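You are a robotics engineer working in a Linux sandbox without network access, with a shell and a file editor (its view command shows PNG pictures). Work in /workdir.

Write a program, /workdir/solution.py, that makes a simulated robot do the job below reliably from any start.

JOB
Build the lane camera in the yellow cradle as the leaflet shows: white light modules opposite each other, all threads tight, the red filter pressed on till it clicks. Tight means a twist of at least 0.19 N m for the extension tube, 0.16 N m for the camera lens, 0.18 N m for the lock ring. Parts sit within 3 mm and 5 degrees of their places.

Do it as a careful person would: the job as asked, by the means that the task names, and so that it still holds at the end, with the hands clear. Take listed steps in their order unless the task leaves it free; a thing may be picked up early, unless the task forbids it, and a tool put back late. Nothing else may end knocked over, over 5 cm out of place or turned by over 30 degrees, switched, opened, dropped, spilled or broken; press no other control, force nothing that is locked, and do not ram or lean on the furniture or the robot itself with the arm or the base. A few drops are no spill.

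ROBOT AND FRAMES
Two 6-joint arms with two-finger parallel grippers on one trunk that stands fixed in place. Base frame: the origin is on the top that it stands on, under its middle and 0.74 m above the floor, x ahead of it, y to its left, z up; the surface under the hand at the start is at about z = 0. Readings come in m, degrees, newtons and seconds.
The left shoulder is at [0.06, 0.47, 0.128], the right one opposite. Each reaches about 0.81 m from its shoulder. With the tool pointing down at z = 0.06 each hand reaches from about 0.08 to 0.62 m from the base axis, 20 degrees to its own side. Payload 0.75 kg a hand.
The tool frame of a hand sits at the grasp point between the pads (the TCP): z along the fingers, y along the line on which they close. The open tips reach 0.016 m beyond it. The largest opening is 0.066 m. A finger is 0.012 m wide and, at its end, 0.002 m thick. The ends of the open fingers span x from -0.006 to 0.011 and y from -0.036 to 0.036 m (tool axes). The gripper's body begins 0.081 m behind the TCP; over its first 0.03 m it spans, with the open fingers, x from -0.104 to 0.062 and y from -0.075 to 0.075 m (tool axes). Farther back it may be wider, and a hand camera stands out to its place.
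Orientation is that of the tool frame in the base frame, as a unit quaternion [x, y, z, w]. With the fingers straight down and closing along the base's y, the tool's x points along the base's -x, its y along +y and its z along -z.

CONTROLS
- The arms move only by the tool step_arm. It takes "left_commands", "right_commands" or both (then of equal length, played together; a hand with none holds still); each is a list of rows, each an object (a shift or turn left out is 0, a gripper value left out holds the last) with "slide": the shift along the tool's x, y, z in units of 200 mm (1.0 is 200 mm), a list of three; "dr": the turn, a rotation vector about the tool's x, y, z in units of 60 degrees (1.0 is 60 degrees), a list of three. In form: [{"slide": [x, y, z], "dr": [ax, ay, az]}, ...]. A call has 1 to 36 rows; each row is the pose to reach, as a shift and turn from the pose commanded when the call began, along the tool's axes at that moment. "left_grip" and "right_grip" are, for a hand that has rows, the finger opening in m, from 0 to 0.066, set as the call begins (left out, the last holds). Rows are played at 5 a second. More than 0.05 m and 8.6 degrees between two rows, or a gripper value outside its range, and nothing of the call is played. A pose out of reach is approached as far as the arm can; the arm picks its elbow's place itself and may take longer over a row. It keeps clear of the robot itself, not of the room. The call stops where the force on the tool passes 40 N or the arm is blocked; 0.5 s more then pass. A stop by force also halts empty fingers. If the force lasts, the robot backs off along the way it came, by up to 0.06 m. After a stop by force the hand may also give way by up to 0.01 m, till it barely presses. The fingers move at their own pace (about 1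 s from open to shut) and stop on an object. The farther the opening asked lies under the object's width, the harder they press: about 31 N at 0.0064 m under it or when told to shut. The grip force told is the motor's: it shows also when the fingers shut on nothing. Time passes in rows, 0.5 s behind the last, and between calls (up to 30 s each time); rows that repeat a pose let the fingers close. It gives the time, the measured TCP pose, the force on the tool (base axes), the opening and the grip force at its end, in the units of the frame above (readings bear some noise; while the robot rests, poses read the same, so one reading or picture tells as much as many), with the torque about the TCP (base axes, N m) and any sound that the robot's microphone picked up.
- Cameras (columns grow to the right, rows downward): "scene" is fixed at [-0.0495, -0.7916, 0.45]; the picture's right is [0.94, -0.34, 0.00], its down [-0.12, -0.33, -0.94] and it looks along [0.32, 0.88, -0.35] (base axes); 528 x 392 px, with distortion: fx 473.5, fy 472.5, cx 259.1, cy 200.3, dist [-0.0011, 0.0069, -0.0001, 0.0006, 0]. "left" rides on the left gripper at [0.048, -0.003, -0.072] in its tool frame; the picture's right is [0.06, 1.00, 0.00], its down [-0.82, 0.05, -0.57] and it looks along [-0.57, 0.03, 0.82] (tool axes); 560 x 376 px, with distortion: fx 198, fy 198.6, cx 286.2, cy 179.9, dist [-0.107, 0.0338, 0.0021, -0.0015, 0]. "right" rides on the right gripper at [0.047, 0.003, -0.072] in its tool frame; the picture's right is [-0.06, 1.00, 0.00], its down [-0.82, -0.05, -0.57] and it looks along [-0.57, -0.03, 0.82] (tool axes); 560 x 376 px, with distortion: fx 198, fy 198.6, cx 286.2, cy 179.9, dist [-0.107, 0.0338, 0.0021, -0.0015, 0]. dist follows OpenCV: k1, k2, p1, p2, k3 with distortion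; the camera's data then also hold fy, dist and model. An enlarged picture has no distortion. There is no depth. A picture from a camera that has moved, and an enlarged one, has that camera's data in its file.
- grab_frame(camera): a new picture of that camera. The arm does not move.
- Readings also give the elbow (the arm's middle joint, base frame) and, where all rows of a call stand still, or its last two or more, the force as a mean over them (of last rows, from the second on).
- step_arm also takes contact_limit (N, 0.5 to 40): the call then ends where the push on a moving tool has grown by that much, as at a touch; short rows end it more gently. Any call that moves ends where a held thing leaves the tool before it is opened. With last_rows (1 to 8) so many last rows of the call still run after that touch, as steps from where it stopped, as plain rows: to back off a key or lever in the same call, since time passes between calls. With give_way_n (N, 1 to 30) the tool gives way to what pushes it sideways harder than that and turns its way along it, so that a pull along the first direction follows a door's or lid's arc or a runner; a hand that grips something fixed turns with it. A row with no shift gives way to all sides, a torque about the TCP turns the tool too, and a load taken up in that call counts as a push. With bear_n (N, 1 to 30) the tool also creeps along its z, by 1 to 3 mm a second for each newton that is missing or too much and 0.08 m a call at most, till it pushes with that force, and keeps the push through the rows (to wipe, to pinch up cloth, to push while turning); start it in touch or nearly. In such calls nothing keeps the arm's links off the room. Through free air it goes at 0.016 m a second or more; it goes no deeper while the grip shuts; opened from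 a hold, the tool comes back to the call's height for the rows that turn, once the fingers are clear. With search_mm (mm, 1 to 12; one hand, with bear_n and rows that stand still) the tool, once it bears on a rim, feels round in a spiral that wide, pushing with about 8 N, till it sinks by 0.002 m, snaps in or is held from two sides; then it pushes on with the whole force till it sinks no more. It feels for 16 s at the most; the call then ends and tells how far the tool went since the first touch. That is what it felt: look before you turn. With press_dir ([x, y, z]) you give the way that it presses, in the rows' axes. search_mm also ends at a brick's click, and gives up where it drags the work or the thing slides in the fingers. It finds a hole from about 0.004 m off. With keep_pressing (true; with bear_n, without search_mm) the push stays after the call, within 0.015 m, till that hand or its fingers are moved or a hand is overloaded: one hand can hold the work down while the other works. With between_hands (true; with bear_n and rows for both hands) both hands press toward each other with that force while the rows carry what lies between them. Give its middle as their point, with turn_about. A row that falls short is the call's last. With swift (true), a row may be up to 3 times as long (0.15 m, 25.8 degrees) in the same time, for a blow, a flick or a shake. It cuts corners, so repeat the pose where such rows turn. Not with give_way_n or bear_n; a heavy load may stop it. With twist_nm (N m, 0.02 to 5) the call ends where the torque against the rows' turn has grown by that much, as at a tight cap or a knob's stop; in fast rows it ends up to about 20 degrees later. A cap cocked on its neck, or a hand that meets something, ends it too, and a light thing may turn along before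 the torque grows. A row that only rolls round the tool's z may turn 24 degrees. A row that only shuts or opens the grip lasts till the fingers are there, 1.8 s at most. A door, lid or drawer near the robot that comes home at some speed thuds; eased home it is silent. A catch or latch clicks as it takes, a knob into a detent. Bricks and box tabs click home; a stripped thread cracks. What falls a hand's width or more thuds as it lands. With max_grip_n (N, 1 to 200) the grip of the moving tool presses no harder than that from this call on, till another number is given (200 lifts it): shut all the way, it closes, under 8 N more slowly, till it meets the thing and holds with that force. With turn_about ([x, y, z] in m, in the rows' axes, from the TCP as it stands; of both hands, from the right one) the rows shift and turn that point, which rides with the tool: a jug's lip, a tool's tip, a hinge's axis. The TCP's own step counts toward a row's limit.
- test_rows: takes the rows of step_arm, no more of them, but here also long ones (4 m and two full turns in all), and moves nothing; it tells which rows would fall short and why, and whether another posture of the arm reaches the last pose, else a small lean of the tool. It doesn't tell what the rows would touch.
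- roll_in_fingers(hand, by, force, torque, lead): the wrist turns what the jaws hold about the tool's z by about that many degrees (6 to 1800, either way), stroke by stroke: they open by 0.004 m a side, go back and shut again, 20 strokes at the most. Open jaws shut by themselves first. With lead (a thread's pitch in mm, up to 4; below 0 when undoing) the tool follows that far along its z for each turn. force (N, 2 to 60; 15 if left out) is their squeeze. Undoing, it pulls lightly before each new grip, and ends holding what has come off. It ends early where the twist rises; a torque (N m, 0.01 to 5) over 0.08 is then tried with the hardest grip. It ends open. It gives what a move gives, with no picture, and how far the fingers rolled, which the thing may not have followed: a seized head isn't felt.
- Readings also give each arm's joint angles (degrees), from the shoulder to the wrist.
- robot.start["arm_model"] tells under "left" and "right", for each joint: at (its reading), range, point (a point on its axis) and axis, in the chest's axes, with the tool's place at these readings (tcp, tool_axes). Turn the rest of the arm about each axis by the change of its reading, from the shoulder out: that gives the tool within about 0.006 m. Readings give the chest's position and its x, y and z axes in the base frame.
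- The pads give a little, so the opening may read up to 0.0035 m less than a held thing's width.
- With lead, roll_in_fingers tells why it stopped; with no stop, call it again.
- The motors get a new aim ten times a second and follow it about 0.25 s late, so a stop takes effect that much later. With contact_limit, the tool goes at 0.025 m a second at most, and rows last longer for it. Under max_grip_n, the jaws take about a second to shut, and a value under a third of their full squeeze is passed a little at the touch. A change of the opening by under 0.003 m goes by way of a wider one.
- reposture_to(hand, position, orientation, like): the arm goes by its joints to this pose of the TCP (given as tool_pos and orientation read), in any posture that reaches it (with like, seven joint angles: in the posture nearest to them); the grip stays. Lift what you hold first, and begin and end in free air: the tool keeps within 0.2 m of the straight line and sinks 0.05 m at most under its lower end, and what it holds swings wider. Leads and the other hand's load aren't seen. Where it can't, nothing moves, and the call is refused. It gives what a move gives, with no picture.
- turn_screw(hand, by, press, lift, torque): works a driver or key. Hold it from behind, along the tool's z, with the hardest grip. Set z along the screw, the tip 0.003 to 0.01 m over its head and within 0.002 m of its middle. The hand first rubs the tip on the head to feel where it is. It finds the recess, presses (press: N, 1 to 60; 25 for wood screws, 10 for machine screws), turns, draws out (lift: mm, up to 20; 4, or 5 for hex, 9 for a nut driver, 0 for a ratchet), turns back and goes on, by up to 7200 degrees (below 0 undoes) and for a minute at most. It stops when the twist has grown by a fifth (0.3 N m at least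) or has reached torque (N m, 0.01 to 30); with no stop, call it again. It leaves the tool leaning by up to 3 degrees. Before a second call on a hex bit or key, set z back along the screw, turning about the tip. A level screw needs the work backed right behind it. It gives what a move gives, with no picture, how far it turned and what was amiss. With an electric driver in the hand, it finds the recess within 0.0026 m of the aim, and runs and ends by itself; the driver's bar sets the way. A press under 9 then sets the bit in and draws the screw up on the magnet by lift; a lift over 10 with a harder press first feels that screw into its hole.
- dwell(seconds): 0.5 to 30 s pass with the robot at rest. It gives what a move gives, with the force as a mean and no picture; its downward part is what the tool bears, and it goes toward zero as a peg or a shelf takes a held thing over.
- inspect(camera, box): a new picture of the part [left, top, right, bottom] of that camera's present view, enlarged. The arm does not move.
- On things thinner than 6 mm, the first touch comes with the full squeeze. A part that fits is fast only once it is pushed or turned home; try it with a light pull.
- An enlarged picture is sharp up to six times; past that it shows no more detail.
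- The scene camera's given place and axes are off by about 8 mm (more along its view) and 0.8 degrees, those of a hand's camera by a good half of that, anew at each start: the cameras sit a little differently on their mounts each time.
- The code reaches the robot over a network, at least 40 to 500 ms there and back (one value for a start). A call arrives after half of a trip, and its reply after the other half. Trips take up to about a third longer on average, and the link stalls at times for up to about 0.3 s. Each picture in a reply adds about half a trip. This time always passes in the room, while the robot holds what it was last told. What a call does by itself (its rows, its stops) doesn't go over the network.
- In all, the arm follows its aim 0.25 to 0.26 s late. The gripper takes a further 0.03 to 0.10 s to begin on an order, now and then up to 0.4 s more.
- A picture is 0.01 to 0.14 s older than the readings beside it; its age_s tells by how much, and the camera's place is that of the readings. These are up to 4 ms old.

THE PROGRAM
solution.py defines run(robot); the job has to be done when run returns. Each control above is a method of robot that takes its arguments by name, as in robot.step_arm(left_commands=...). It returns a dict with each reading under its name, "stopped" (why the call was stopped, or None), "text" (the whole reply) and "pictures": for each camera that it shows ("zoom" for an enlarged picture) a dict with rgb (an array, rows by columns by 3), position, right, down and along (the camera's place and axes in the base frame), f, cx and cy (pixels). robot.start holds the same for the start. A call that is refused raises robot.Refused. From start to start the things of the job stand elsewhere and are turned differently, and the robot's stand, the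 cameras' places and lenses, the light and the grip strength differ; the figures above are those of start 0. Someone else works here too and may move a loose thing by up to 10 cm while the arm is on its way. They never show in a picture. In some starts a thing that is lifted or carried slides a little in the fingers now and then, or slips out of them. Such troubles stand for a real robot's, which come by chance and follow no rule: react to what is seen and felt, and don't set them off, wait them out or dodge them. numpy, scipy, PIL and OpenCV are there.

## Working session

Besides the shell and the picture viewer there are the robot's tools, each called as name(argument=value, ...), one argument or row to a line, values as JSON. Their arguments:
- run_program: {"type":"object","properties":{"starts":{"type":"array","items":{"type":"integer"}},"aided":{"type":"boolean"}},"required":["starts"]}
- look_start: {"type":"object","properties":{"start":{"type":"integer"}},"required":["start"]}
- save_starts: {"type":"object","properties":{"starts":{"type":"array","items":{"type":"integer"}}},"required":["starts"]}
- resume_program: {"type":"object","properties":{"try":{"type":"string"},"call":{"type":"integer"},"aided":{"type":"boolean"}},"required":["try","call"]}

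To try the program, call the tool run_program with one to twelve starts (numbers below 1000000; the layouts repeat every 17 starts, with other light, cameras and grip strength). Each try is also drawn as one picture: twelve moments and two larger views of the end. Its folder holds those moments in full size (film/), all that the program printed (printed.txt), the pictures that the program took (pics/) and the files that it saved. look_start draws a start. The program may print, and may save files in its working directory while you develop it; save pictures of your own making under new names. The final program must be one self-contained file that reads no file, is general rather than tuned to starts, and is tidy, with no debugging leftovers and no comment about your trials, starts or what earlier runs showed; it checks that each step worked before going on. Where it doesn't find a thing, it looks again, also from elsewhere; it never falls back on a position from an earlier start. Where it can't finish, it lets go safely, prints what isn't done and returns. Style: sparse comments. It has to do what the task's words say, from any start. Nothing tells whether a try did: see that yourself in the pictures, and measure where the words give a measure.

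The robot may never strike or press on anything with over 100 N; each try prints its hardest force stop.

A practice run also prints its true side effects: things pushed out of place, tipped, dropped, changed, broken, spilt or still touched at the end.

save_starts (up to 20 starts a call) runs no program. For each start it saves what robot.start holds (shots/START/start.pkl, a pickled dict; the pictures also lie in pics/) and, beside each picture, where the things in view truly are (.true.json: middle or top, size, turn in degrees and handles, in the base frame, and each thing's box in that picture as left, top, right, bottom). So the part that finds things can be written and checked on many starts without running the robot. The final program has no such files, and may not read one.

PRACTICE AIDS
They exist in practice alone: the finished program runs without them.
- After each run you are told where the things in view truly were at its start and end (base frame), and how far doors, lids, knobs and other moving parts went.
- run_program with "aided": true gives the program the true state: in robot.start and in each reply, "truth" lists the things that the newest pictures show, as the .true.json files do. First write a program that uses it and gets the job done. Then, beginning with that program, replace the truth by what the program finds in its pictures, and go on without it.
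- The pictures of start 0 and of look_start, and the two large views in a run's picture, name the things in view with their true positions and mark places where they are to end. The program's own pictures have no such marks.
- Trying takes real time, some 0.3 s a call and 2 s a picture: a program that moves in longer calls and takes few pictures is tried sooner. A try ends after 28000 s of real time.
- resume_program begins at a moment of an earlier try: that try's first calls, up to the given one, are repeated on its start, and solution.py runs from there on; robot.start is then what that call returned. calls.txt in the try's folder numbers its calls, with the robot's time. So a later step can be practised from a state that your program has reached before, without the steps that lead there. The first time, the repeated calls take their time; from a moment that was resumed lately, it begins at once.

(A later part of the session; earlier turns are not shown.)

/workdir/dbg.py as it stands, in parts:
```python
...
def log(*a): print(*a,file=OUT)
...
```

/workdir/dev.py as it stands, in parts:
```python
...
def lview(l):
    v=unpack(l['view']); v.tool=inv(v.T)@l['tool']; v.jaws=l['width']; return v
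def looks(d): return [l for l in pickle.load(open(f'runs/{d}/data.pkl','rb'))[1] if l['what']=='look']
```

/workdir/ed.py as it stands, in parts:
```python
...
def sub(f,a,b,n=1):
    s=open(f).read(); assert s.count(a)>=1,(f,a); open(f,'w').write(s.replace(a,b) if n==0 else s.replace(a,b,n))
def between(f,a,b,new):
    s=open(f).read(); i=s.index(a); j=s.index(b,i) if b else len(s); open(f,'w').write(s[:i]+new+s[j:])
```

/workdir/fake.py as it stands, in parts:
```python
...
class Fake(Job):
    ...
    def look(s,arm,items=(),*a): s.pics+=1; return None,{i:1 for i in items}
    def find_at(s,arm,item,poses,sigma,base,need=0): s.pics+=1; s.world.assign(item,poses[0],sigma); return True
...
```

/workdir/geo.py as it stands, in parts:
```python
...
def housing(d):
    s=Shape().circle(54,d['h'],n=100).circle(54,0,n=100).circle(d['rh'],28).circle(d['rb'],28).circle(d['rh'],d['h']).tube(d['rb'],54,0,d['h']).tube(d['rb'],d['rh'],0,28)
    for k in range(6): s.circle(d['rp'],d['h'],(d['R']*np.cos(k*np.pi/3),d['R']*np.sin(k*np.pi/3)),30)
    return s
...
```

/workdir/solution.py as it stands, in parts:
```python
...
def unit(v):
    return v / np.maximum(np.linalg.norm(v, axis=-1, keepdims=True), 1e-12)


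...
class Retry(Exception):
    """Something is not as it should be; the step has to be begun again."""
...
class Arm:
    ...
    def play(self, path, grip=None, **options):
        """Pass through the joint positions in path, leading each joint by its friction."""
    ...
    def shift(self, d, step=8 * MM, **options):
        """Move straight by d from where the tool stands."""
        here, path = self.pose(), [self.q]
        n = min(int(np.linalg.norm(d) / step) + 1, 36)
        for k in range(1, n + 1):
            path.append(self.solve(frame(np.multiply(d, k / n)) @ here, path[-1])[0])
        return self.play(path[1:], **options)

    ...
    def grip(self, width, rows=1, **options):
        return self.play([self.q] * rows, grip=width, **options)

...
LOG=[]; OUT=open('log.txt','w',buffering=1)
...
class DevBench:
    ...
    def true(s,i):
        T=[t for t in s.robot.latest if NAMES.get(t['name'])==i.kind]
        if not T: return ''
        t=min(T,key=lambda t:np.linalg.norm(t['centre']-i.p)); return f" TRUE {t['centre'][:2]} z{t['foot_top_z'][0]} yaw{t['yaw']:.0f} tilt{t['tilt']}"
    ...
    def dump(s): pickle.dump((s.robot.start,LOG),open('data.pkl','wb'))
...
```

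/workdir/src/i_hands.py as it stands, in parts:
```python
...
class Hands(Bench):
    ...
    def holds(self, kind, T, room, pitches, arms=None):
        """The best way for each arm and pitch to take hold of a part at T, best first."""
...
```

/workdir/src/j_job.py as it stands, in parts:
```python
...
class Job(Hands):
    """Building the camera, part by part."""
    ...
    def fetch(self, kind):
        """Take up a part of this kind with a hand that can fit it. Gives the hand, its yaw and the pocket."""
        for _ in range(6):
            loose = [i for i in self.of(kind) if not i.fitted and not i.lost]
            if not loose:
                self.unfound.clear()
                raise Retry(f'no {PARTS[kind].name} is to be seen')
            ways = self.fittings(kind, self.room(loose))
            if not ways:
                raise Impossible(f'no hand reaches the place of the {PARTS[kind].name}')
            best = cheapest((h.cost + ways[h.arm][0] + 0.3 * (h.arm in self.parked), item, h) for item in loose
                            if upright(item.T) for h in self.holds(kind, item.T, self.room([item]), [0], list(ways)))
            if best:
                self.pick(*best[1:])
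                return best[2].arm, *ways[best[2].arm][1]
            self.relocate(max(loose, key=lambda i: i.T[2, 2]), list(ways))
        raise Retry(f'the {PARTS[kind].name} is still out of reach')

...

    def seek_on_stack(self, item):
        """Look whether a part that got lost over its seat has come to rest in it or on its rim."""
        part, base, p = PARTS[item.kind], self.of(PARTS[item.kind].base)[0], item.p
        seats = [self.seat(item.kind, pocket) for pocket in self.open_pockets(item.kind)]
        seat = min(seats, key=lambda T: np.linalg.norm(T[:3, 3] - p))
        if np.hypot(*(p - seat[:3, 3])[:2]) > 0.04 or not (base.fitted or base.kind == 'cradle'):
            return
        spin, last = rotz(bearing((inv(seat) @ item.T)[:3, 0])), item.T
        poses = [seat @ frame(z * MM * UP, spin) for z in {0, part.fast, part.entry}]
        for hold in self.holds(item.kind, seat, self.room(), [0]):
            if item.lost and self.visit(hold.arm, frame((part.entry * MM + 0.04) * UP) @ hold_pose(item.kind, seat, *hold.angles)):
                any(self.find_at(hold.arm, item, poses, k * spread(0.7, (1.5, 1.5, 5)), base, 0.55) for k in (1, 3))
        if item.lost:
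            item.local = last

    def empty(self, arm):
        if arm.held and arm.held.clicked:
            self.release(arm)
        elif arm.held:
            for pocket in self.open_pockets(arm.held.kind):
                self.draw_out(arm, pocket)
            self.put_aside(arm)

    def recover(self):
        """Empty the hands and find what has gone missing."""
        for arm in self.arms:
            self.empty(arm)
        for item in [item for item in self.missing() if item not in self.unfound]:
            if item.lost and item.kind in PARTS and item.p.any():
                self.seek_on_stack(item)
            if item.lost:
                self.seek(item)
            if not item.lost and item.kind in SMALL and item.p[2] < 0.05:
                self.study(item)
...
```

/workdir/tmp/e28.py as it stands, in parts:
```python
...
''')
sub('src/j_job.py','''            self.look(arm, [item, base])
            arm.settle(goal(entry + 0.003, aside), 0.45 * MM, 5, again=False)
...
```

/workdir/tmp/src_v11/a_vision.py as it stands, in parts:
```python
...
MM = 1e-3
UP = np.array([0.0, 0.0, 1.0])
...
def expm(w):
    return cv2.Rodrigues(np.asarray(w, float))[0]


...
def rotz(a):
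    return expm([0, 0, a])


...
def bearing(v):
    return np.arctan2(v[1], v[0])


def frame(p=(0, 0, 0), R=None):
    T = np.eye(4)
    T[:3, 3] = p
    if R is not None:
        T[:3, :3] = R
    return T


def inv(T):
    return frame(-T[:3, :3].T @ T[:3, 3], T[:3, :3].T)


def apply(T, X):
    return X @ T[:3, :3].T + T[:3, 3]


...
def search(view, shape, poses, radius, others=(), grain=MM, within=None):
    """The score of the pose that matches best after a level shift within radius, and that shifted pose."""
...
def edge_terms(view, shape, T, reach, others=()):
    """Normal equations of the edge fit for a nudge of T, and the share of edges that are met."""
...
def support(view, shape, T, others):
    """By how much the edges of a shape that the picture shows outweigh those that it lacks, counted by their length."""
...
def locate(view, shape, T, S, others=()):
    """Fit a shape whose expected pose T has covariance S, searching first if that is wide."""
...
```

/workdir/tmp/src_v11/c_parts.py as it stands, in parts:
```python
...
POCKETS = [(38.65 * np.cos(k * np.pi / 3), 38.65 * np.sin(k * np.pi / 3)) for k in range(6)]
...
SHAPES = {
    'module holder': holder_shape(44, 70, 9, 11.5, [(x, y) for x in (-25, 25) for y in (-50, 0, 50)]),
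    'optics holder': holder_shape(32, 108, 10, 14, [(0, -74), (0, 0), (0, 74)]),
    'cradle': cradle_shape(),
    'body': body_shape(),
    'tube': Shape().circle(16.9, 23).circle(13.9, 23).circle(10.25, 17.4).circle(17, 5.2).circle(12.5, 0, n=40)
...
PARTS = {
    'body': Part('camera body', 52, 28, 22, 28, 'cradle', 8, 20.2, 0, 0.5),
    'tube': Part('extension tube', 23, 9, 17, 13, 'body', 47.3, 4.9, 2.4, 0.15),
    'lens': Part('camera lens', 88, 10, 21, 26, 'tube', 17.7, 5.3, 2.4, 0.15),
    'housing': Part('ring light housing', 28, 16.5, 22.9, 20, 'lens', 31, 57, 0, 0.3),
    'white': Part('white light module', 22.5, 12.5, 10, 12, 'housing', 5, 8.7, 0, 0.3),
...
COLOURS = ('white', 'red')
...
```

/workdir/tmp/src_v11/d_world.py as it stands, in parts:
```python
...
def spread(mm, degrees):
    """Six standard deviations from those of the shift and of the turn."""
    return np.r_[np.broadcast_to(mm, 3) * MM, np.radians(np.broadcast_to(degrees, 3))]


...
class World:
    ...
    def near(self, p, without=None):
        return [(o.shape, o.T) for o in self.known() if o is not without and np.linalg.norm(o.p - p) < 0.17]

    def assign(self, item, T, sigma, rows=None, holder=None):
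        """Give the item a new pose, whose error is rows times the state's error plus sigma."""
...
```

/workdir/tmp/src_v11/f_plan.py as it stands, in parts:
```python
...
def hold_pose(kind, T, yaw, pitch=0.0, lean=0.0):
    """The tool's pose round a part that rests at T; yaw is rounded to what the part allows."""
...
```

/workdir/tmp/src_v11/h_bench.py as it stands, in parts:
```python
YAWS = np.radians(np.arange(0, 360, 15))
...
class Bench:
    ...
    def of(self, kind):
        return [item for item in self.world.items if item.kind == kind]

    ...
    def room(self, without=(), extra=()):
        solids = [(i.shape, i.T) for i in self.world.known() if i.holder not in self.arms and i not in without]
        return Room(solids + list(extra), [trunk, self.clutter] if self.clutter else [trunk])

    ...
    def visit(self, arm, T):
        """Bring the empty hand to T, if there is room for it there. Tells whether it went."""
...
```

View /workdir/tmp/a.png

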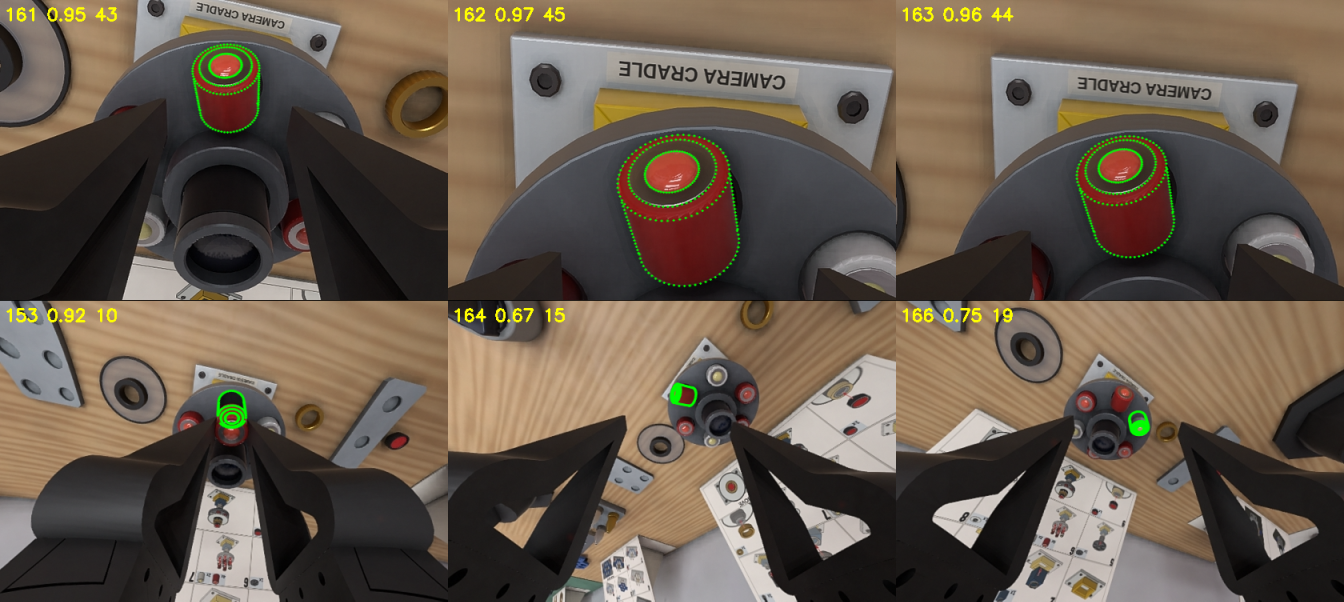

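```bash
cd /workdir && cat > tmp/e29.py <<'E'
exec(open('ed.py').read())
between('src/j_job.py','    def seek_on_stack(self, item):','    def empty(self, arm):','''    def seek_on_stack(self, item):
        """Look whether a part that got lost over the stack has come to rest on it."""
        part, base, last = PARTS[item.kind], self.of(PARTS[item.kind].base)[0], item.T
        seats = [self.seat(item.kind, pocket) for pocket in (range(6) if item.kind in COLOURS else [None])]
        seats.sort(key=lambda T: np.linalg.norm((T - last)[:3, 3]))
        if np.hypot(*(seats[0] - last)[:2, 3]) > 0.04 or not (base.fitted or base.kind == 'cradle'):
            return
        for seat in seats:
            spin = rotz(bearing((inv(seat) @ last)[:3, 0]))
            poses = [seat @ frame(z * MM * UP, spin) for z in {0, part.fast, part.entry}]
            for arm, angles in (hold[1:] for hold in self.holds(item.kind, seat, self.room(), [0])):
                if item.lost and self.visit(arm, frame((part.entry * MM + 0.04) * UP) @ hold_pose(item.kind, seat, *angles)):
                    if item.kind in COLOURS:
                        self.find_module(arm, item, seat)
                        break
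                    any(self.find_at(arm, item, poses, k * spread(0.7, (1.5, 1.5, 5)), base, 0.55) for k in (1, 3))
        if item.lost:
            item.local = last

    def find_module(self, arm, item, seat):
        """Look for a module in, across or beside a pocket of the housing."""
        shape, p = item.shape, apply(seat, 0.017 * UP)
        view = self.look(arm, self.of('housing'))[0]
        others, S = self.world.near(p), np.diag(spread(4, 12) ** 2)
        poses = [frame(p, rotz(a) @ expm([0, tilt, 0])) @ frame(-shape.middle) for tilt in np.radians([30, 60, 90]) for a in YAWS]
        rough = sorted((search(view, shape, [T], 0.022, others) for T in poses), key=lambda found: -found[0])
        fits = [locate(view, shape, T, S, others) for _, T in rough[:10]] + [locate(view, shape, seat, S / 25, others)]
        taken = np.array([apply(T, shape.middle) for other, T in others if other.radius == shape.radius] + [-UP])
        score, T = max(((support(view, shape, T, others) * (met > 0.65), T) for T, _, met in fits
                        if cdist(taken, [apply(T, shape.middle)]).min() > 0.016), key=lambda found: found[0], default=(0, None))
        if score > 12:
            self.world.assign(item, T, spread(1, 2))
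''')
sub('src/j_job.py','''            loose = [i for i in self.of(kind) if not i.fitted and not i.lost]
''','''            loose = [i for i in self.of(kind) if not i.fitted and not i.lost]
            loose = [i for i in loose if i.p[2] > 0.05] or loose
''')
E
python3 tmp/e29.py; cat > an13.py <<'E'
exec(open('dev.py').read())
import time,types,re
def test(v,kind,seat,others):
    res={}
    item=types.SimpleNamespace(shape=SHAPES[kind],kind=kind)
    s=types.SimpleNamespace(look=lambda *a:(v,0),of=lambda k:0,world=types.SimpleNamespace(near=lambda *a:others,assign=lambda i,L,*a,**k:res.update(L=L)))
    g=Job.find_module.__globals__; sup=g['support']; S=[]
    Job.find_module(s,None,item,seat)
    T=res.get('L')
    return (T,support(v,SHAPES[kind],T,others),edge_terms(v,SHAPES[kind],T,.0005,others)[2]) if T is not None else (None,0,0)
for r in sys.argv[1:]:
    txt=open(f'runs/{r}/log.txt').read(); L={l['n']:l for l in looks(r)}
    for kind,n in re.findall(r'CHECK_SEAT \w+ (red|white).*\n  look (\d+)',txt):
        l=L[int(n)]; v=lview(l); its=l['items']; me=its[0]
        H=next(o[2] for o in its if o[1]=='housing'); oth=lambda its:[(SHAPES[o[1]],o[2]) for o in its if np.linalg.norm(o[2][:3,3]-H[:3,3])<.17]
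        seats=sorted((H@frame(np.array([x,y,5])*MM) for x,y in POCKETS),key=lambda T:np.linalg.norm((T-me[2])[:3,3]))
        out=[]
        for seat,others in [(seats[0],oth(its[1:]))]+[(s,oth(its)) for s in seats[:3]]:
            T,sup,met=test(v,kind,seat,others)
            out.append('-' if T is None else f'{sup:.0f} {met:.2f} tilt{np.degrees(np.arccos(min(T[2,2],1))):.0f} {((T-seat)[:3,3]*1e3).round(1)}')
        print(r[-3:],n,kind,' | '.join(out),flush=True)
E
export OMP_NUM_THREADS=1 OPENBLAS_NUM_THREADS=1; (python3 an13.py 025_start2{29,12,13,14,15,16} > tmp/tA.txt 2>&1 & python3 an13.py 025_start2{18,19,20,21,24,30} > tmp/tB.txt 2>&1; wait); cat tmp/tA.txt tmp/tB.txt | sed 's/  */ /g' | cut -c1-150
```

```text
229 80 white 38 0.93 tilt1 [ 0. 0.3 -0.4] | - | - | -
229 97 white 37 0.93 tilt0 [ 0. -0.6 -0.5] | - | - | -
229 107 red 32 0.90 tilt0 [ 0.2 -0.2 -0.3] | - | - | -
229 124 red 29 0.87 tilt1 [-0.3 -0.9 -1.4] | - | - | -
229 141 red 34 0.92 tilt2 [ 0.3 0.2 -0.1] | - | - | -
229 161 red 43 0.95 tilt63 [ 7.3 1.4 10.2] | - | - | -
212 84 white 35 0.91 tilt2 [-0.6 0.5 0.6] | - | - | -
212 101 white 36 0.93 tilt1 [-0. -0.1 -0.4] | - | - | -
212 111 red 30 0.87 tilt1 [ 0.3 0.2 -0.5] | - | - | -
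212 128 red 27 0.82 tilt4 [-0.6 1.3 0.3] | - | - | -
212 145 red 32 0.89 tilt1 [-0.2 0.3 0.1] | - | - | -
212 162 red 39 0.95 tilt1 [ 0.6 -1. -0.3] | - | - | -
213 88 white 36 0.93 tilt1 [ 0.4 1. -0.7] | - | - | -
213 105 white 29 0.87 tilt3 [-0.2 -2.5 -1.8] | - | - | -
213 115 red 38 0.95 tilt1 [-0.1 -0.6 0.4] | - | - | -
213 125 red 36 0.93 tilt1 [-0.1 -1.3 -0.1] | - | - | -
213 135 red 31 0.90 tilt1 [ 0.5 -0. -0.6] | - | - | -
213 152 red 41 0.97 tilt0 [ 0.5 -0.5 -0. ] | - | - | -
214 115 white 31 0.87 tilt0 [0.4 0. 0.5] | - | - | -
214 132 white 28 0.85 tilt0 [-0.1 0.2 -0.2] | - | - | -
214 142 red 30 0.89 tilt2 [ 1. -0.1 0.2] | - | - | -
214 152 red 24 0.79 tilt2 [-0.7 0.5 -0.1] | - | - | -
214 169 red 36 0.94 tilt1 [ 0.3 0.2 -0. ] | - | - | -
214 186 red 29 0.87 tilt2 [-0.1 0.2 0.2] | - | - | -
215 93 white 38 0.94 tilt1 [-0.1 0.5 0.2] | - | - | -
215 103 white 34 0.91 tilt1 [-0.1 -1.2 -0.5] | - | - | -
215 113 red 39 0.95 tilt1 [ 0.3 -0.4 -0.4] | - | - | -
215 123 red 37 0.94 tilt0 [ 0.1 -0.2 -0. ] | - | - | -
215 133 red 27 0.85 tilt2 [-0.3 1.2 -1.1] | - | - | -
215 143 red 33 0.90 tilt1 [ 0.1 0.6 -0. ] | - | - | -
216 85 white 39 0.95 tilt0 [0.4 0.4 0.5] | - | - | -
216 102 white 35 0.91 tilt0 [ 0.2 -0.2 0.2] | - | - | -
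216 112 red 37 0.94 tilt1 [-0.3 0.1 0.3] | - | - | -
216 122 red 39 0.95 tilt1 [0.7 0. 0.2] | - | - | -
216 139 red 42 0.97 tilt1 [-0.9 -0. 0.1] | - | - | -
216 156 red 33 0.89 tilt1 [-0.2 0.6 -0.3] | - | - | -
218 116 white 35 0.91 tilt1 [0.2 0.2 0.1] | - | - | -
218 126 white 32 0.89 tilt1 [ 1.1 -1.5 -1.1] | - | - | -
218 136 red 39 0.95 tilt1 [ 0.5 0. -0. ] | - | - | -
218 146 red 34 0.92 tilt1 [ 0. -0.2 -0.3] | - | - | -
218 156 red 40 0.96 tilt1 [-0.3 -1.2 -0.6] | - | - | -
218 173 red 27 0.83 tilt1 [ 0.1 -0.2 0.2] | - | - | -
219 103 white 34 0.91 tilt1 [-0.1 0.4 0.6] | - | - | -
219 123 white 36 0.92 tilt2 [-0.1 -1. -0.4] | - | - | -
219 133 red 36 0.93 tilt1 [ 1.2 -0.2 0.2] | - | - | -
219 143 red 31 0.90 tilt2 [ 0.3 -0.3 -0.5] | - | - | -
219 160 red 38 0.95 tilt1 [ 0.5 -0.1 0.8] | - | - | -
219 177 red 33 0.91 tilt2 [-0.3 0.7 0.2] | - | - | -
220 118 white 38 0.94 tilt1 [0.1 0.5 0.2] | - | - | -
220 135 white 23 0.80 tilt4 [-1.6 -1.9 -1.2] | - | - | -
220 145 red 39 0.95 tilt1 [0.9 1.4 0.5] | - | - | -
220 155 red 39 0.95 tilt1 [0.6 0.7 0.4] | - | - | -
220 178 red 39 0.95 tilt1 [-0. 0.2 0.3] | - | - | -
220 195 red 21 0.79 tilt1 [0.1 0.2 0.2] | - | - | -
221 78 white 38 0.95 tilt1 [0.5 0.3 0.4] | - | - | -
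221 95 white 34 0.90 tilt1 [-0.1 -1.2 -0.7] | - | - | -
221 105 red 39 0.96 tilt1 [ 0.5 -0.3 0.6] | - | - | -
221 115 red 37 0.94 tilt1 [1.5 0.8 0.1] | - | - | -
221 135 red 42 0.97 tilt1 [-0.4 0.6 1.1] | - | - | -
221 152 red 30 0.86 tilt3 [ 1.2 0.1 -0.4] | - | - | -
224 97 white 28 0.83 tilt1 [-0.1 0.2 -0.8] | - | - | -
224 114 white 29 0.84 tilt0 [-0. -0.2 -0.7] | - | - | -
224 124 red 35 0.93 tilt1 [ 0.9 0.2 -0.7] | - | - | -
224 134 red 24 0.81 tilt1 [-0.5 -0.5 -0.4] | - | - | -
224 144 red 27 0.82 tilt1 [ 0.3 0.2 -1.1] | - | - | -
224 161 red 32 0.89 tilt2 [-1.9 -0.7 -1.7] | - | - | -
230 90 white 37 0.93 tilt1 [-0.2 -0.1 0.1] | - | - | -
230 107 white 27 0.86 tilt1 [-0.5 0.2 -0.1] | - | - | -
230 117 red 40 0.95 tilt2 [ 1.2 0.5 -0. ] | - | - | -
230 127 red 39 0.95 tilt1 [0.1 0.2 0. ] | - | - | -
230 137 red 28 0.84 tilt1 [ 0.2 -0.2 -0.1] | - | - | -
230 154 red 25 0.79 tilt0 [ 0.7 0.1 -0.7] | - | - | -
```

```bash
cd /workdir && grep -n "find_module" src/j_job.py | head -3 && cat > exp_top.py <<'E'

class Dev(DevBench,Job):
    tried=None
    def find_module(s,arm,item,seat):
        super().find_module(arm,item,seat); log('  FIND_MODULE',not item.lost,apply(item.T,item.shape.middle)*1e3,'tilt',round(np.degrees(np.arccos(min(1,item.T[2,2])))),s.true(item))
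    def slide(s,arm,pocket):
        n=len(s.done); item=arm.held
        if pocket is None or s.tried==n: return super().slide(arm,pocket)
        s.tried=n; rng=np.random.default_rng(n+int(abs(s.robot.start['left_tool_pos'][0])*1e4))
        out=unit((item.p-s.of('housing')[0].p)*[1,1,0])
        if n in(5,8):
            log('DRILL swing'); arm.shift(-.006*UP,step=.0015); arm.shift(out*rng.choice([-1,1])*rng.uniform(.006,.011),step=.0015); arm.shift(.010*UP,step=.003)
            log('   after swing',s.true(item)); return False
        a=rng.uniform(0,6.28); d=rng.uniform(.003,.010)*rotz(a)[:,0]+rng.uniform(.003,.02)*UP
        if d[:2]@out[:2]<-.003: d[:2]*=-1
        arm.shift(d); log('DRILL drop',d*1e3)
        arm.held=None; arm.play([arm.q]*2,grip=arm.width+.008); item.local,item.holder,item.lost=item.T,None,True
        arm.shift(.02*UP); arm.grip(0.0,4)
        raise Retry('drill drop')
    def fit_part(s,kind):
        if kind=='cover': raise SystemError('end of drill')
        super().fit_part(kind)
HARD=2300
TIME_LIMIT=2000
Job=Dev
_run=run
def run(robot):
    try: _run(robot)
    except SystemError: print('drill done')
    finally: pickle.dump((robot.start,LOG),open('data.pkl','wb')); print('cpu',round(time.process_time()))
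E
export OMP_NUM_THREADS=1 OPENBLAS_NUM_THREADS=1; awk 'NR%11==1' tmp/worlds | xargs python3 fake.py | grep -E "=====|FAIL|cpu|Error|Trying" ; python3 mk.py exp_top.py; python3 -c "import ast;ast.parse(open('solution.py').read())"
```

```text
282:                        self.find_module(arm, item, seat)
288:    def find_module(self, arm, item, seat):
===== runs/019_start17
cpu 12 calls 308 clock 708 pics 161
===== runs/019_start47
cpu 12 calls 268 clock 607 pics 140
===== runs/022_start104
cpu 16 calls 336 clock 778 pics 175
===== runs/023_start120
cpu 12 calls 291 clock 645 pics 154
```

run_program(
  starts=[238,239,242,243,246,247,249,250],
  aided=true,
)

```text
start 238: the program ran to its end; ended at 856 s after 446 calls; force stops 0; side effects: none; picture: runs/026_start238/film.png
truly, at the start (base frame, m): camera body middle [0.483, 0.348, 0.026], turned 133.0 degrees; ring light housing middle [0.165, 0.059, 0.014], turned 48.0 degrees; white light module middle [0.241, -0.155, 0.011], turned 133.0 degrees; red light module middle [0.349, -0.285, 0.015], turned 12.0 degrees; red light module middle [0.495, -0.248, 0.011], turned -52.0 degrees; white light module middle [0.427, -0.252, 0.011], turned 177.0 degrees; red light module middle [0.145, -0.22, 0.011], turned 122.0 degrees; red light module middle [0.466, -0.293, 0.011], turned -37.0 degrees; window cover middle [0.364, -0.118, 0.008], turned -109.0 degrees; extension tube middle [0.276, 0.398, 0.012], turned -90.0 degrees; camera lens middle [0.414, 0.133, 0.044], turned 90.0 degrees; lock ring middle [0.139, 0.306, 0.007], turned -162.0 degrees; red filter middle [0.368, 0.388, 0.009], turned -73.0 degrees; optics holder middle [0.32, 0.28, 0.005], turned -90.0 degrees;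 module holder middle [0.3, -0.26, 0.005], turned -90.0 degrees; leaflet middle [0.584, 0.04, 0.133], turned -91.0 degrees
truly, at the end (base frame, m): camera body middle [0.31, 0.03, 0.034], turned 0.0 degrees; ring light housing middle [0.31, 0.03, 0.118], turned 65.0 degrees; white light module middle [0.294, -0.005, 0.119], turned -171.0 degrees; red light module middle [0.349, -0.285, 0.015], turned 12.0 degrees; red light module middle [0.495, -0.248, 0.011], turned -52.0 degrees; white light module middle [0.326, 0.065, 0.119], turned -90.0 degrees; red light module middle [0.271, 0.024, 0.124], turned 44.0 degrees; red light module middle [0.466, -0.293, 0.011], turned -37.0 degrees; window cover middle [0.364, -0.118, 0.008], turned -109.0 degrees; extension tube middle [0.31, 0.03, 0.067], turned -129.0 degrees; camera lens middle [0.31, 0.03, 0.117], turned 95.0 degrees; lock ring middle [0.139, 0.306, 0.007], turned -162.0 degrees; red filter middle [0.368, 0.388, 0.009], turned -73.0 degrees; steel nest pin middle [0.246, -0.436, 0.041], turned -90.0 degrees; steel nest pin middle [0.3, -0.436, 0.041], turned -90.0 degrees; steel nest pin middle [0.3, -0.49, 0.041], turned -90.0 degrees
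Trying again: drill drop
Looking again: there is no room to stand the white light module up
Trying again: drill drop
Looking again: there is no room to stand the red light module up
Looking again: there is no room to stand the red light module up
Giving up: there is no room to stand the red light module up. Not fitted: red light module, red light module, red light module, red light module, window cover, lock ring, red filter
cpu 55

start 239: the program ran to its end; ended at 1150 s after 727 calls; force stops 0; side effects: none; picture: runs/026_start239/film.png
truly, at the start (base frame, m): camera body middle [0.203, 0.154, 0.026], turned -50.0 degrees; ring light housing middle [0.091, -0.152, 0.014], turned 83.0 degrees; white light module middle [0.156, -0.344, 0.011], turned 74.0 degrees; red light module middle [0.105, -0.28, 0.011], turned -26.0 degrees; red light module middle [0.174, 0.033, 0.011], turned -110.0 degrees; white light module middle [0.214, -0.065, 0.011], turned 61.0 degrees; red light module middle [0.438, -0.273, 0.011], turned 133.0 degrees; red light module middle [0.378, -0.223, 0.011], turned 132.0 degrees; window cover middle [0.337, -0.109, 0.008], turned -94.0 degrees; extension tube middle [0.378, 0.042, 0.012], turned -160.0 degrees; camera lens middle [0.383, 0.175, 0.044], turned -66.0 degrees; lock ring middle [0.131, -0.024, 0.007], turned -2.0 degrees; red filter middle [0.099, 0.184, 0.009], turned -152.0 degrees; optics holder middle [0.27, 0.28, 0.005], turned -90.0 degrees; leaflet middle [0.543, 0.027, 0.133], turned -92.0 degrees; module holder middle [0.25, -0.26, 0.005], turned -90.0 degrees
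truly, at the end (base frame, m): camera body middle [0.26, 0.03, 0.034], turned -90.0 degrees; ring light housing middle [0.26, 0.03, 0.118], turned -155.0 degrees; white light module middle [0.257, -0.008, 0.119], turned 125.0 degrees; red light module middle [0.105, -0.28, 0.011], turned -26.0 degrees; red light module middle [0.231, 0.053, 0.125], turned -76.0 degrees; white light module middle [0.263, 0.068, 0.119], turned 24.0 degrees; red light module middle [0.226, 0.014, 0.119], turned 143.0 degrees; red light module middle [0.289, 0.007, 0.125], turned -94.0 degrees; window cover middle [0.337, -0.109, 0.008], turned -94.0 degrees; extension tube middle [0.26, 0.03, 0.067], turned -168.0 degrees; camera lens middle [0.26, 0.03, 0.117], turned -60.0 degrees; lock ring middle [0.131, -0.024, 0.007], turned -2.0 degrees; red filter middle [0.099, 0.184, 0.009], turned -152.0 degrees; steel nest pin middle [0.25, -0.436, 0.041], turned -90.0 degrees; steel nest pin middle [0.196, -0.436, 0.041], turned -90.0 degrees; brass datum pin middle [0.304, -0.436, 0.041], turned -90.0 degrees
Trying again: drill drop
Trying again: the white light module is not where it was
Trying again: drill drop
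Trying again: drill drop
Looking again: there is no room to stand the red light module up
Looking again: there is no room to stand the red light module up
Giving up: there is no room to stand the red light module up. Not fitted: red light module, red light module, red light module, window cover, lock ring, red filter
cpu 94

start 242: the program ran to its end; ended at 1287 s after 854 calls; force stops 0; side effects: none; picture: runs/026_start242/film.png
truly, at the start (base frame, m): camera body middle [0.113, 0.184, 0.026], turned 17.0 degrees; ring light housing middle [0.166, -0.075, 0.014], turned -179.0 degrees; white light module middle [0.422, 0.136, 0.011], turned 81.0 degrees; red light module middle [0.427, -0.063, 0.011], turned -65.0 degrees; red light module middle [0.102, 0.109, 0.011], turned 169.0 degrees; white light module middle [0.385, 0.061, 0.011], turned 97.0 degrees; red light module middle [0.399, -0.294, 0.011], turned -141.0 degrees; red light module middle [0.145, -0.165, 0.011], turned 76.0 degrees; window cover middle [0.332, -0.08, 0.008], turned 99.0 degrees; extension tube middle [0.195, 0.107, 0.012], turned -101.0 degrees; camera lens middle [0.226, 0.038, 0.044], turned -82.0 degrees; lock ring middle [0.282, 0.43, 0.007], turned -13.0 degrees; red filter middle [0.566, 0.363, 0.009], turned -48.0 degrees; module holder middle [0.3, -0.21, 0.005], turned -90.0 degrees; optics holder middle [0.32, 0.33, 0.005], turned -90.0 degrees; leaflet middle [0.573, 0.095, 0.133], turned -96.0 degrees
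truly, at the end (base frame, m): camera body middle [0.31, 0.08, 0.034], turned 0.0 degrees; ring light housing middle [0.31, 0.08, 0.118], turned -99.0 degrees; white light module middle [0.346, 0.094, 0.119], turned 105.0 degrees; red light module middle [-0.009, 0.314, 0.01], turned 164.0 degrees; red light module middle [0.281, 0.104, 0.119], turned -155.0 degrees; white light module middle [0.274, 0.066, 0.119], turned 159.0 degrees; red light module middle [0.317, 0.118, 0.119], turned -143.0 degrees; red light module middle [0.304, 0.042, 0.119], turned 99.0 degrees; window cover middle [0.332, -0.08, 0.008], turned 99.0 degrees; extension tube middle [0.31, 0.08, 0.067], turned -80.0 degrees; camera lens middle [0.31, 0.08, 0.117], turned -119.0 degrees; lock ring middle [0.282, 0.43, 0.007], turned -13.0 degrees; steel nest pin middle [0.246, -0.386, 0.041], turned -90.0 degrees; steel nest pin middle [0.3, -0.44, 0.041], turned -90.0 degrees; steel nest pin middle [0.3, -0.386, 0.041], turned -90.0 degrees; steel nest pin middle [0.246, -0.494, 0.041], turned -90.0 degrees
Trying again: the white light module is not where it was
Trying again: drill drop
Trying again: drill drop
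Trying again: the red light module has swung round in the fingers
Trying again: drill drop
Trying again: the red light module has swung round in the fingers
Trying again: no red light module is to be seen
drill done
cpu 119

start 243: the program ran to its end; ended at 592 s after 336 calls; force stops 0; side effects: none; picture: runs/026_start243/film.png
truly, at the start (base frame, m): camera body middle [0.385, 0.183, 0.026], turned 22.0 degrees; ring light housing middle [0.142, -0.053, 0.014], turned -91.0 degrees; white light module middle [0.034, -0.109, 0.011], turned 146.0 degrees; red light module middle [0.368, -0.243, 0.011], turned -78.0 degrees; red light module middle [0.109, -0.284, 0.011], turned 135.0 degrees; white light module middle [0.335, 0.098, 0.011], turned 40.0 degrees; red light module middle [0.415, -0.273, 0.011], turned 38.0 degrees; red light module middle [0.261, -0.372, 0.011], turned -171.0 degrees; window cover middle [0.339, -0.101, 0.008], turned -86.0 degrees; extension tube middle [0.252, 0.384, 0.012], turned 104.0 degrees; camera lens middle [0.268, 0.154, 0.044], turned -151.0 degrees; lock ring middle [0.096, 0.115, 0.007], turned -22.0 degrees; red filter middle [0.348, 0.013, 0.009], turned 51.0 degrees; optics holder middle [0.27, 0.28, 0.005], turned -90.0 degrees; module holder middle [0.25, -0.26, 0.005], turned -90.0 degrees; leaflet middle [0.539, 0.03, 0.133], turned -90.0 degrees
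truly, at the end (base frame, m): camera body middle [0.26, 0.03, 0.034], turned 0.0 degrees; ring light housing middle [0.26, 0.031, 0.118], turned -76.0 degrees; white light module middle [0.034, -0.109, 0.011], turned 146.0 degrees; red light module middle [0.368, -0.243, 0.011], turned -78.0 degrees; red light module middle [0.109, -0.284, 0.011], turned 135.0 degrees; white light module middle [0.252, 0.065, 0.124], turned 19.0 degrees; red light module middle [0.415, -0.273, 0.011], turned 38.0 degrees; red light module middle [0.261, -0.372, 0.011], turned -171.0 degrees; window cover middle [0.339, -0.101, 0.008], turned -86.0 degrees; extension tube middle [0.26, 0.03, 0.067], turned 80.0 degrees; camera lens middle [0.26, 0.03, 0.117], turned -145.0 degrees; lock ring middle [0.096, 0.115, 0.007], turned -22.0 degrees; red filter middle [0.398, 0.372, 0.009], turned 81.0 degrees; steel nest pin middle [0.25, -0.436, 0.041], turned -90.0 degrees; steel nest pin middle [0.196, -0.436, 0.041], turned -90.0 degrees; brass datum pin middle [0.304, -0.436, 0.041], turned -90.0 degrees
Trying again: drill drop
Looking again: there is no room to stand the white light module up
Looking again: there is no room to stand the white light module up
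Giving up: there is no room to stand the white light module up. Not fitted: white light module, white light module, red light module, red light module, red light module, red light module, window cover, lock ring, red filter
cpu 37

start 246: the program ran to its end; ended at 491 s after 294 calls; force stops 0; side effects: none; picture: runs/026_start246/film.png
truly, at the start (base frame, m): camera body middle [0.437, 0.057, 0.026], turned 21.0 degrees; ring light housing middle [0.153, 0.167, 0.014], turned 54.0 degrees; white light module middle [0.133, -0.164, 0.011], turned 176.0 degrees; red light module middle [0.377, -0.29, 0.011], turned -80.0 degrees; red light module middle [0.233, 0.019, 0.011], turned 161.0 degrees; white light module middle [0.19, 0.06, 0.011], turned 8.0 degrees; red light module middle [0.176, -0.27, 0.011], turned 163.0 degrees; red light module middle [0.096, -0.084, 0.011], turned -24.0 degrees; window cover middle [0.328, -0.075, 0.008], turned -94.0 degrees; extension tube middle [0.439, 0.239, 0.012], turned 130.0 degrees; camera lens middle [0.229, 0.409, 0.044], turned -148.0 degrees; lock ring middle [0.302, 0.211, 0.007], turned -74.0 degrees; red filter middle [0.301, 0.391, 0.009], turned 95.0 degrees; module holder middle [0.3, -0.21, 0.005], turned -90.0 degrees; optics holder middle [0.32, 0.33, 0.005], turned -90.0 degrees; leaflet middle [0.589, 0.08, 0.133], turned -90.0 degrees
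truly, at the end (base frame, m): camera body middle [0.31, 0.08, 0.034], turned 90.0 degrees; ring light housing middle [0.31, 0.081, 0.118], turned 69.0 degrees; white light module middle [0.133, -0.164, 0.011], turned 176.0 degrees; red light module middle [0.377, -0.29, 0.011], turned -80.0 degrees; red light module middle [0.233, 0.019, 0.011], turned 161.0 degrees; white light module middle [0.285, 0.108, 0.124], turned 86.0 degrees; red light module middle [0.176, -0.27, 0.011], turned 163.0 degrees; red light module middle [0.096, -0.084, 0.011], turned -24.0 degrees; window cover middle [0.328, -0.075, 0.008], turned -94.0 degrees; extension tube middle [0.31, 0.08, 0.067], turned -134.0 degrees; camera lens middle [0.31, 0.08, 0.117], turned -142.0 degrees; lock ring middle [0.302, 0.211, 0.007], turned -74.0 degrees; red filter middle [0.301, 0.391, 0.009], turned 95.0 degrees; steel nest pin middle [0.246, -0.386, 0.041], turned -90.0 degrees; steel nest pin middle [0.3, -0.44, 0.041], turned -90.0 degrees; steel nest pin middle [0.3, -0.386, 0.041], turned -90.0 degrees
Trying again: drill drop
Looking again: there is no room to stand the white light module up
Looking again: there is no room to stand the white light module up
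Giving up: there is no room to stand the white light module up. Not fitted: white light module, white light module, red light module, red light module, red light module, red light module, window cover, lock ring, red filter
cpu 32

start 247: the program ran to its end; ended at 726 s after 382 calls; force stops 0; side effects: none; picture: runs/026_start247/film.png
truly, at the start (base frame, m): camera body middle [0.404, 0.146, 0.026], turned 34.0 degrees; ring light housing middle [0.144, -0.159, 0.014], turned -48.0 degrees; white light module middle [0.221, -0.052, 0.011], turned -130.0 degrees; red light module middle [0.322, 0.08, 0.011], turned -173.0 degrees; red light module middle [0.434, -0.367, 0.011], turned 172.0 degrees; white light module middle [0.162, -0.34, 0.011], turned 90.0 degrees; red light module middle [0.288, -0.155, 0.011], turned -174.0 degrees; red light module middle [0.508, -0.277, 0.011], turned 50.0 degrees; window cover middle [0.413, -0.154, 0.008], turned -87.0 degrees; extension tube middle [0.311, 0.344, 0.012], turned 47.0 degrees; camera lens middle [0.126, 0.0, 0.044], turned -74.0 degrees; lock ring middle [0.408, 0.022, 0.007], turned -171.0 degrees; red filter middle [0.222, 0.057, 0.009], turned -22.0 degrees; leaflet middle [0.6, 0.0, 0.133], turned -89.0 degrees; optics holder middle [0.32, 0.23, 0.005], turned -90.0 degrees; module holder middle [0.3, -0.31, 0.005], turned -90.0 degrees
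truly, at the end (base frame, m): camera body middle [0.31, -0.02, 0.034], turned 0.0 degrees; ring light housing middle [0.31, -0.02, 0.118], turned -64.0 degrees; white light module middle [0.221, -0.052, 0.011], turned -130.0 degrees; red light module middle [0.322, 0.08, 0.011], turned -173.0 degrees; red light module middle [0.434, -0.367, 0.011], turned 172.0 degrees; white light module middle [0.286, -0.051, 0.124], turned 115.0 degrees; red light module middle [0.288, -0.155, 0.011], turned -174.0 degrees; red light module middle [0.508, -0.277, 0.011], turned 50.0 degrees; window cover middle [0.413, -0.154, 0.008], turned -87.0 degrees; extension tube middle [0.31, -0.02, 0.067], turned 9.0 degrees; camera lens middle [0.31, -0.02, 0.117], turned -52.0 degrees; lock ring middle [0.097, 0.086, 0.007], turned 160.0 degrees; red filter middle [0.222, 0.057, 0.009], turned -22.0 degrees; module holder middle [0.3, -0.31, 0.005], turned -90.0 degrees; steel nest pin middle [0.246, -0.486, 0.041], turned -90.0 degrees; steel nest pin middle [0.3, -0.486, 0.041], turned -90.0 degrees
Trying again: drill drop
Looking again: there is no room to stand the white light module up
Looking again: there is no room to stand the white light module up
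Giving up: there is no room to stand the white light module up. Not fitted: white light module, white light module, red light module, red light module, red light module, red light module, window cover, lock ring, red filter
cpu 43

start 249: the program ran to its end; ended at 1230 s after 869 calls; force stops 0; side effects: none; picture: runs/026_start249/film.png
truly, at the start (base frame, m): camera body middle [0.427, 0.33, 0.026], turned -176.0 degrees; ring light housing middle [0.143, -0.052, 0.014], turned -33.0 degrees; white light module middle [0.379, -0.015, 0.011], turned -163.0 degrees; red light module middle [0.126, -0.221, 0.011], turned -84.0 degrees; red light module middle [0.351, -0.386, 0.011], turned 135.0 degrees; white light module middle [0.405, 0.058, 0.011], turned -174.0 degrees; red light module middle [0.453, -0.324, 0.011], turned 21.0 degrees; red light module middle [0.072, -0.163, 0.011], turned 98.0 degrees; window cover middle [0.39, -0.176, 0.008], turned -162.0 degrees; extension tube middle [0.295, 0.125, 0.012], turned 138.0 degrees; camera lens middle [0.105, 0.112, 0.044], turned 127.0 degrees; lock ring middle [0.35, 0.35, 0.007], turned -73.0 degrees; red filter middle [0.508, 0.23, 0.009], turned -64.0 degrees; optics holder middle [0.32, 0.23, 0.005], turned -90.0 degrees; module holder middle [0.3, -0.31, 0.005], turned -90.0 degrees; leaflet middle [0.591, -0.03, 0.133], turned -88.0 degrees
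truly, at the end (base frame, m): camera body middle [0.31, -0.02, 0.034], turned 180.0 degrees; ring light housing middle [0.31, -0.02, 0.118], turned -67.0 degrees; white light module middle [0.295, 0.015, 0.119], turned -34.0 degrees; red light module middle [0.286, -0.051, 0.119], turned -62.0 degrees; red light module middle [0.351, -0.386, 0.011], turned 135.0 degrees; white light module middle [0.325, -0.055, 0.119], turned -105.0 degrees; red light module middle [0.072, -0.163, 0.011], turned 98.0 degrees; window cover middle [0.39, -0.176, 0.008], turned -162.0 degrees; extension tube middle [0.31, -0.02, 0.067], turned 144.0 degrees; camera lens middle [0.31, -0.02, 0.117], turned 89.0 degrees; lock ring middle [0.35, 0.35, 0.007], turned -73.0 degrees; red filter middle [0.508, 0.23, 0.009], turned -64.0 degrees; steel nest pin middle [0.246, -0.486, 0.041], turned -90.0 degrees; steel nest pin middle [0.3, -0.486, 0.041], turned -90.0 degrees; steel nest pin middle [0.3, -0.54, 0.041], turned -90.0 degrees; brass datum pin middle [0.354, -0.486, 0.041], turned -90.0 degrees
Trying again: drill drop
Trying again: drill drop
Trying again: the red light module sits askew
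Trying again: the red light module sits askew
Trying again: the red light module sits askew
Trying again: the red light module sits askew
Trying again: the red light module sits askew
Trying again: the red light module sits askew
Trying again: the red light module sits askew
Giving up: repeated tries have failed. Not fitted: red light module, red light module, red light module, red light module, window cover, lock ring, red filter
cpu 114

start 250: the program ran to its end; ended at 1630 s after 927 calls; force stops 0; side effects: none; picture: runs/026_start250/film.png
truly, at the start (base frame, m): camera body middle [0.161, 0.093, 0.026], turned 1.0 degrees; ring light housing middle [0.14, -0.034, 0.014], turned 122.0 degrees; white light module middle [0.491, -0.307, 0.011], turned -44.0 degrees; red light module middle [0.276, -0.174, 0.011], turned -154.0 degrees; red light module middle [0.429, -0.21, 0.011], turned -29.0 degrees; red light module middle [0.291, -0.111, 0.011], turned 56.0 degrees; red light module middle [0.203, -0.198, 0.011], turned 67.0 degrees; window cover middle [0.391, -0.098, 0.008], turned 91.0 degrees; extension tube middle [0.076, 0.128, 0.012], turned 91.0 degrees; camera lens middle [0.367, 0.154, 0.044], turned -55.0 degrees; lock ring middle [0.304, 0.402, 0.007], turned 85.0 degrees; red filter middle [0.28, -0.064, 0.009], turned -6.0 degrees; module holder middle [0.3, -0.26, 0.005], turned -90.0 degrees; optics holder middle [0.32, 0.28, 0.005], turned -90.0 degrees; leaflet middle [0.589, 0.058, 0.133], turned -93.0 degrees; brass datum pin middle [0.354, -0.436, 0.041], turned -90.0 degrees
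truly, at the end (base frame, m): camera body middle [0.31, 0.03, 0.034], turned 0.0 degrees; ring light housing middle [0.31, 0.03, 0.118], turned 91.0 degrees; white light module middle [0.335, -0.045, 0.011], turned -35.0 degrees; red light module middle [0.276, -0.174, 0.011], turned -154.0 degrees; red light module middle [0.429, -0.21, 0.011], turned -29.0 degrees; white light module middle [0.159, -0.13, 0.01], turned 15.0 degrees; red light module middle [0.291, -0.111, 0.011], turned 56.0 degrees; red light module middle [0.203, -0.198, 0.011], turned 67.0 degrees; window cover middle [0.391, -0.098, 0.008], turned 91.0 degrees; extension tube middle [0.31, 0.03, 0.067], turned 113.0 degrees; camera lens middle [0.31, 0.03, 0.117], turned -159.0 degrees; lock ring middle [0.304, 0.402, 0.007], turned 85.0 degrees; red filter middle [0.278, -0.065, 0.009], turned -6.0 degrees; steel nest pin middle [0.246, -0.436, 0.041], turned -90.0 degrees; steel nest pin middle [0.3, -0.436, 0.041], turned -90.0 degrees; steel nest pin middle [0.3, -0.49, 0.041], turned -90.0 degrees
Trying again: the camera lens has shifted in the fingers
Trying again: the camera lens has slipped in the fingers
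Trying again: the white light module has slipped in the fingers
Trying again: drill drop
Trying again: the white light module has swung round in the fingers
Trying again: the white light module does not go in
Trying again: the white light module does not go in
Trying again: the white light module does not go in
Trying again: the white light module does not go in
Trying again: the white light module does not go in
Giving up: repeated tries have failed. Not fitted: white light module, white light module, red light module, red light module, red light module, red light module, window cover, lock ring, red filter
While clearing the hands: the white light module has slipped in the fingers
cpu 137
```

```bash
cd /workdir && for s in 238 239 243 246 247 249 250 242; do echo "== $s"; grep -E "DRILL|FIND_MODULE True|after swing|!!!!" runs/026_start$s/log.txt | sed 's/light module//; s/  */ /g' | cut -c1-130 | uniq | head -12; done
```

```text
== 238
DRILL drop [ 8.4 -3. 7.6]
!!!! insert Retry('drill drop')
 FIND_MODULE True [284. -5.2 124.9] tilt 46 TRUE [0.29, -0.004] z0.107 yaw132 tilt47
!!!! lay_ready Impossible('there is no room to stand the white up')
DRILL swing
 after swing TRUE [0.324, 0.06] z0.122 yaw-89 tilt1
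DRILL drop [-2.6 1.9 10.6]
!!!! insert Retry('drill drop')
 FIND_MODULE True [265.8 23.3 124.3] tilt 55 TRUE [0.271, 0.024] z0.108 yaw44 tilt57
!!!! lay_ready Impossible('there is no room to stand the red up')
== 239
DRILL drop [-3.7 -5.5 3.1]
!!!! insert Retry('drill drop')
 FIND_MODULE True [247.8 -8.6 119.2] tilt 0 TRUE [0.253, -0.008] z0.108 yaw121 tilt0
!!!! pick Retry('the white is not where it was')
DRILL swing
 after swing TRUE [0.265, 0.078] z0.118 yaw23 tilt1
DRILL drop [-3.8 0.4 17.9]
!!!! insert Retry('drill drop')
DRILL drop [5.4 7.2 9.1]
!!!! insert Retry('drill drop')
 FIND_MODULE True [283.9 5.7 125. ] tilt 59 TRUE [0.289, 0.007] z0.107 yaw-94 tilt61
!!!! lay_ready Impossible('there is no room to stand the red up')
== 243
DRILL drop [-1.9 9.2 10.9]
!!!! insert Retry('drill drop')
 FIND_MODULE True [250.8 68.7 124.1] tilt 116 TRUE [0.252, 0.065] z0.11 yaw19 tilt57
!!!! lay_ready Impossible('there is no room to stand the white up')
== 246
DRILL drop [-2. 8. 20.]
!!!! insert Retry('drill drop')
 FIND_MODULE True [284.6 103. 125. ] tilt 49 TRUE [0.285, 0.108] z0.108 yaw86 tilt51
!!!! lay_ready Impossible('there is no room to stand the white up')
== 247
DRILL drop [ 6.1 -3.1 5.3]
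!!!! insert Retry('drill drop')
 FIND_MODULE True [287.9 -51.7 123.4] tilt 48 TRUE [0.286, -0.051] z0.106 yaw115 tilt49
!!!! lay_ready Impossible('there is no room to stand the white up')
== 249
DRILL drop [ 0.1 -3.6 11.6]
!!!! insert Retry('drill drop')
 FIND_MODULE True [305.9 -52.1 126.6] tilt 39 TRUE [0.3, -0.054] z0.108 yaw-64 tilt42
DRILL swing
 after swing TRUE [0.332, -0.044] z0.125 yaw-85 tilt0
DRILL drop [-6.6 -0.4 6.2]
!!!! insert Retry('drill drop')
 FIND_MODULE True [300.1 -53.8 120.7] tilt 2 TRUE [0.294, -0.056] z0.108 yaw-87 tilt0
!!!! check_seat Retry('the red sits askew')
== 250
!!!! insert Retry('the camera lens has shifted in the fingers')
!!!! insert Retry('the camera lens has slipped in the fingers')
!!!! insert Retry('the white has slipped in the fingers')
DRILL drop [-4.3 0.6 6.4]
!!!! insert Retry('drill drop')
!!!! insert Retry('the white has swung round in the fingers')
!!!! insert Retry('the white does not go in')
!!!! set_down Retry('the white has slipped in the fingers')
== 242
!!!! pick Retry('the white is not where it was')
DRILL drop [-8.6 0.6 17. ]
!!!! insert Retry('drill drop')
 FIND_MODULE True [274.5 111.5 126.4] tilt 14 TRUE [0.272, 0.11] z0.118 yaw103 tilt0
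DRILL swing
 after swing TRUE [0.334, 0.062] z0.117 yaw101 tilt2
DRILL drop [ 6.9 -0.6 14.2]
!!!! insert Retry('drill drop')
!!!! insert Retry('the red has swung round in the fingers')
DRILL drop [-0.3 -4.8 4.1]
!!!! insert Retry('drill drop')
 FIND_MODULE True [305.6 47.5 125.8] tilt 27 TRUE [0.305, 0.045] z0.109 yaw32 tilt26
```

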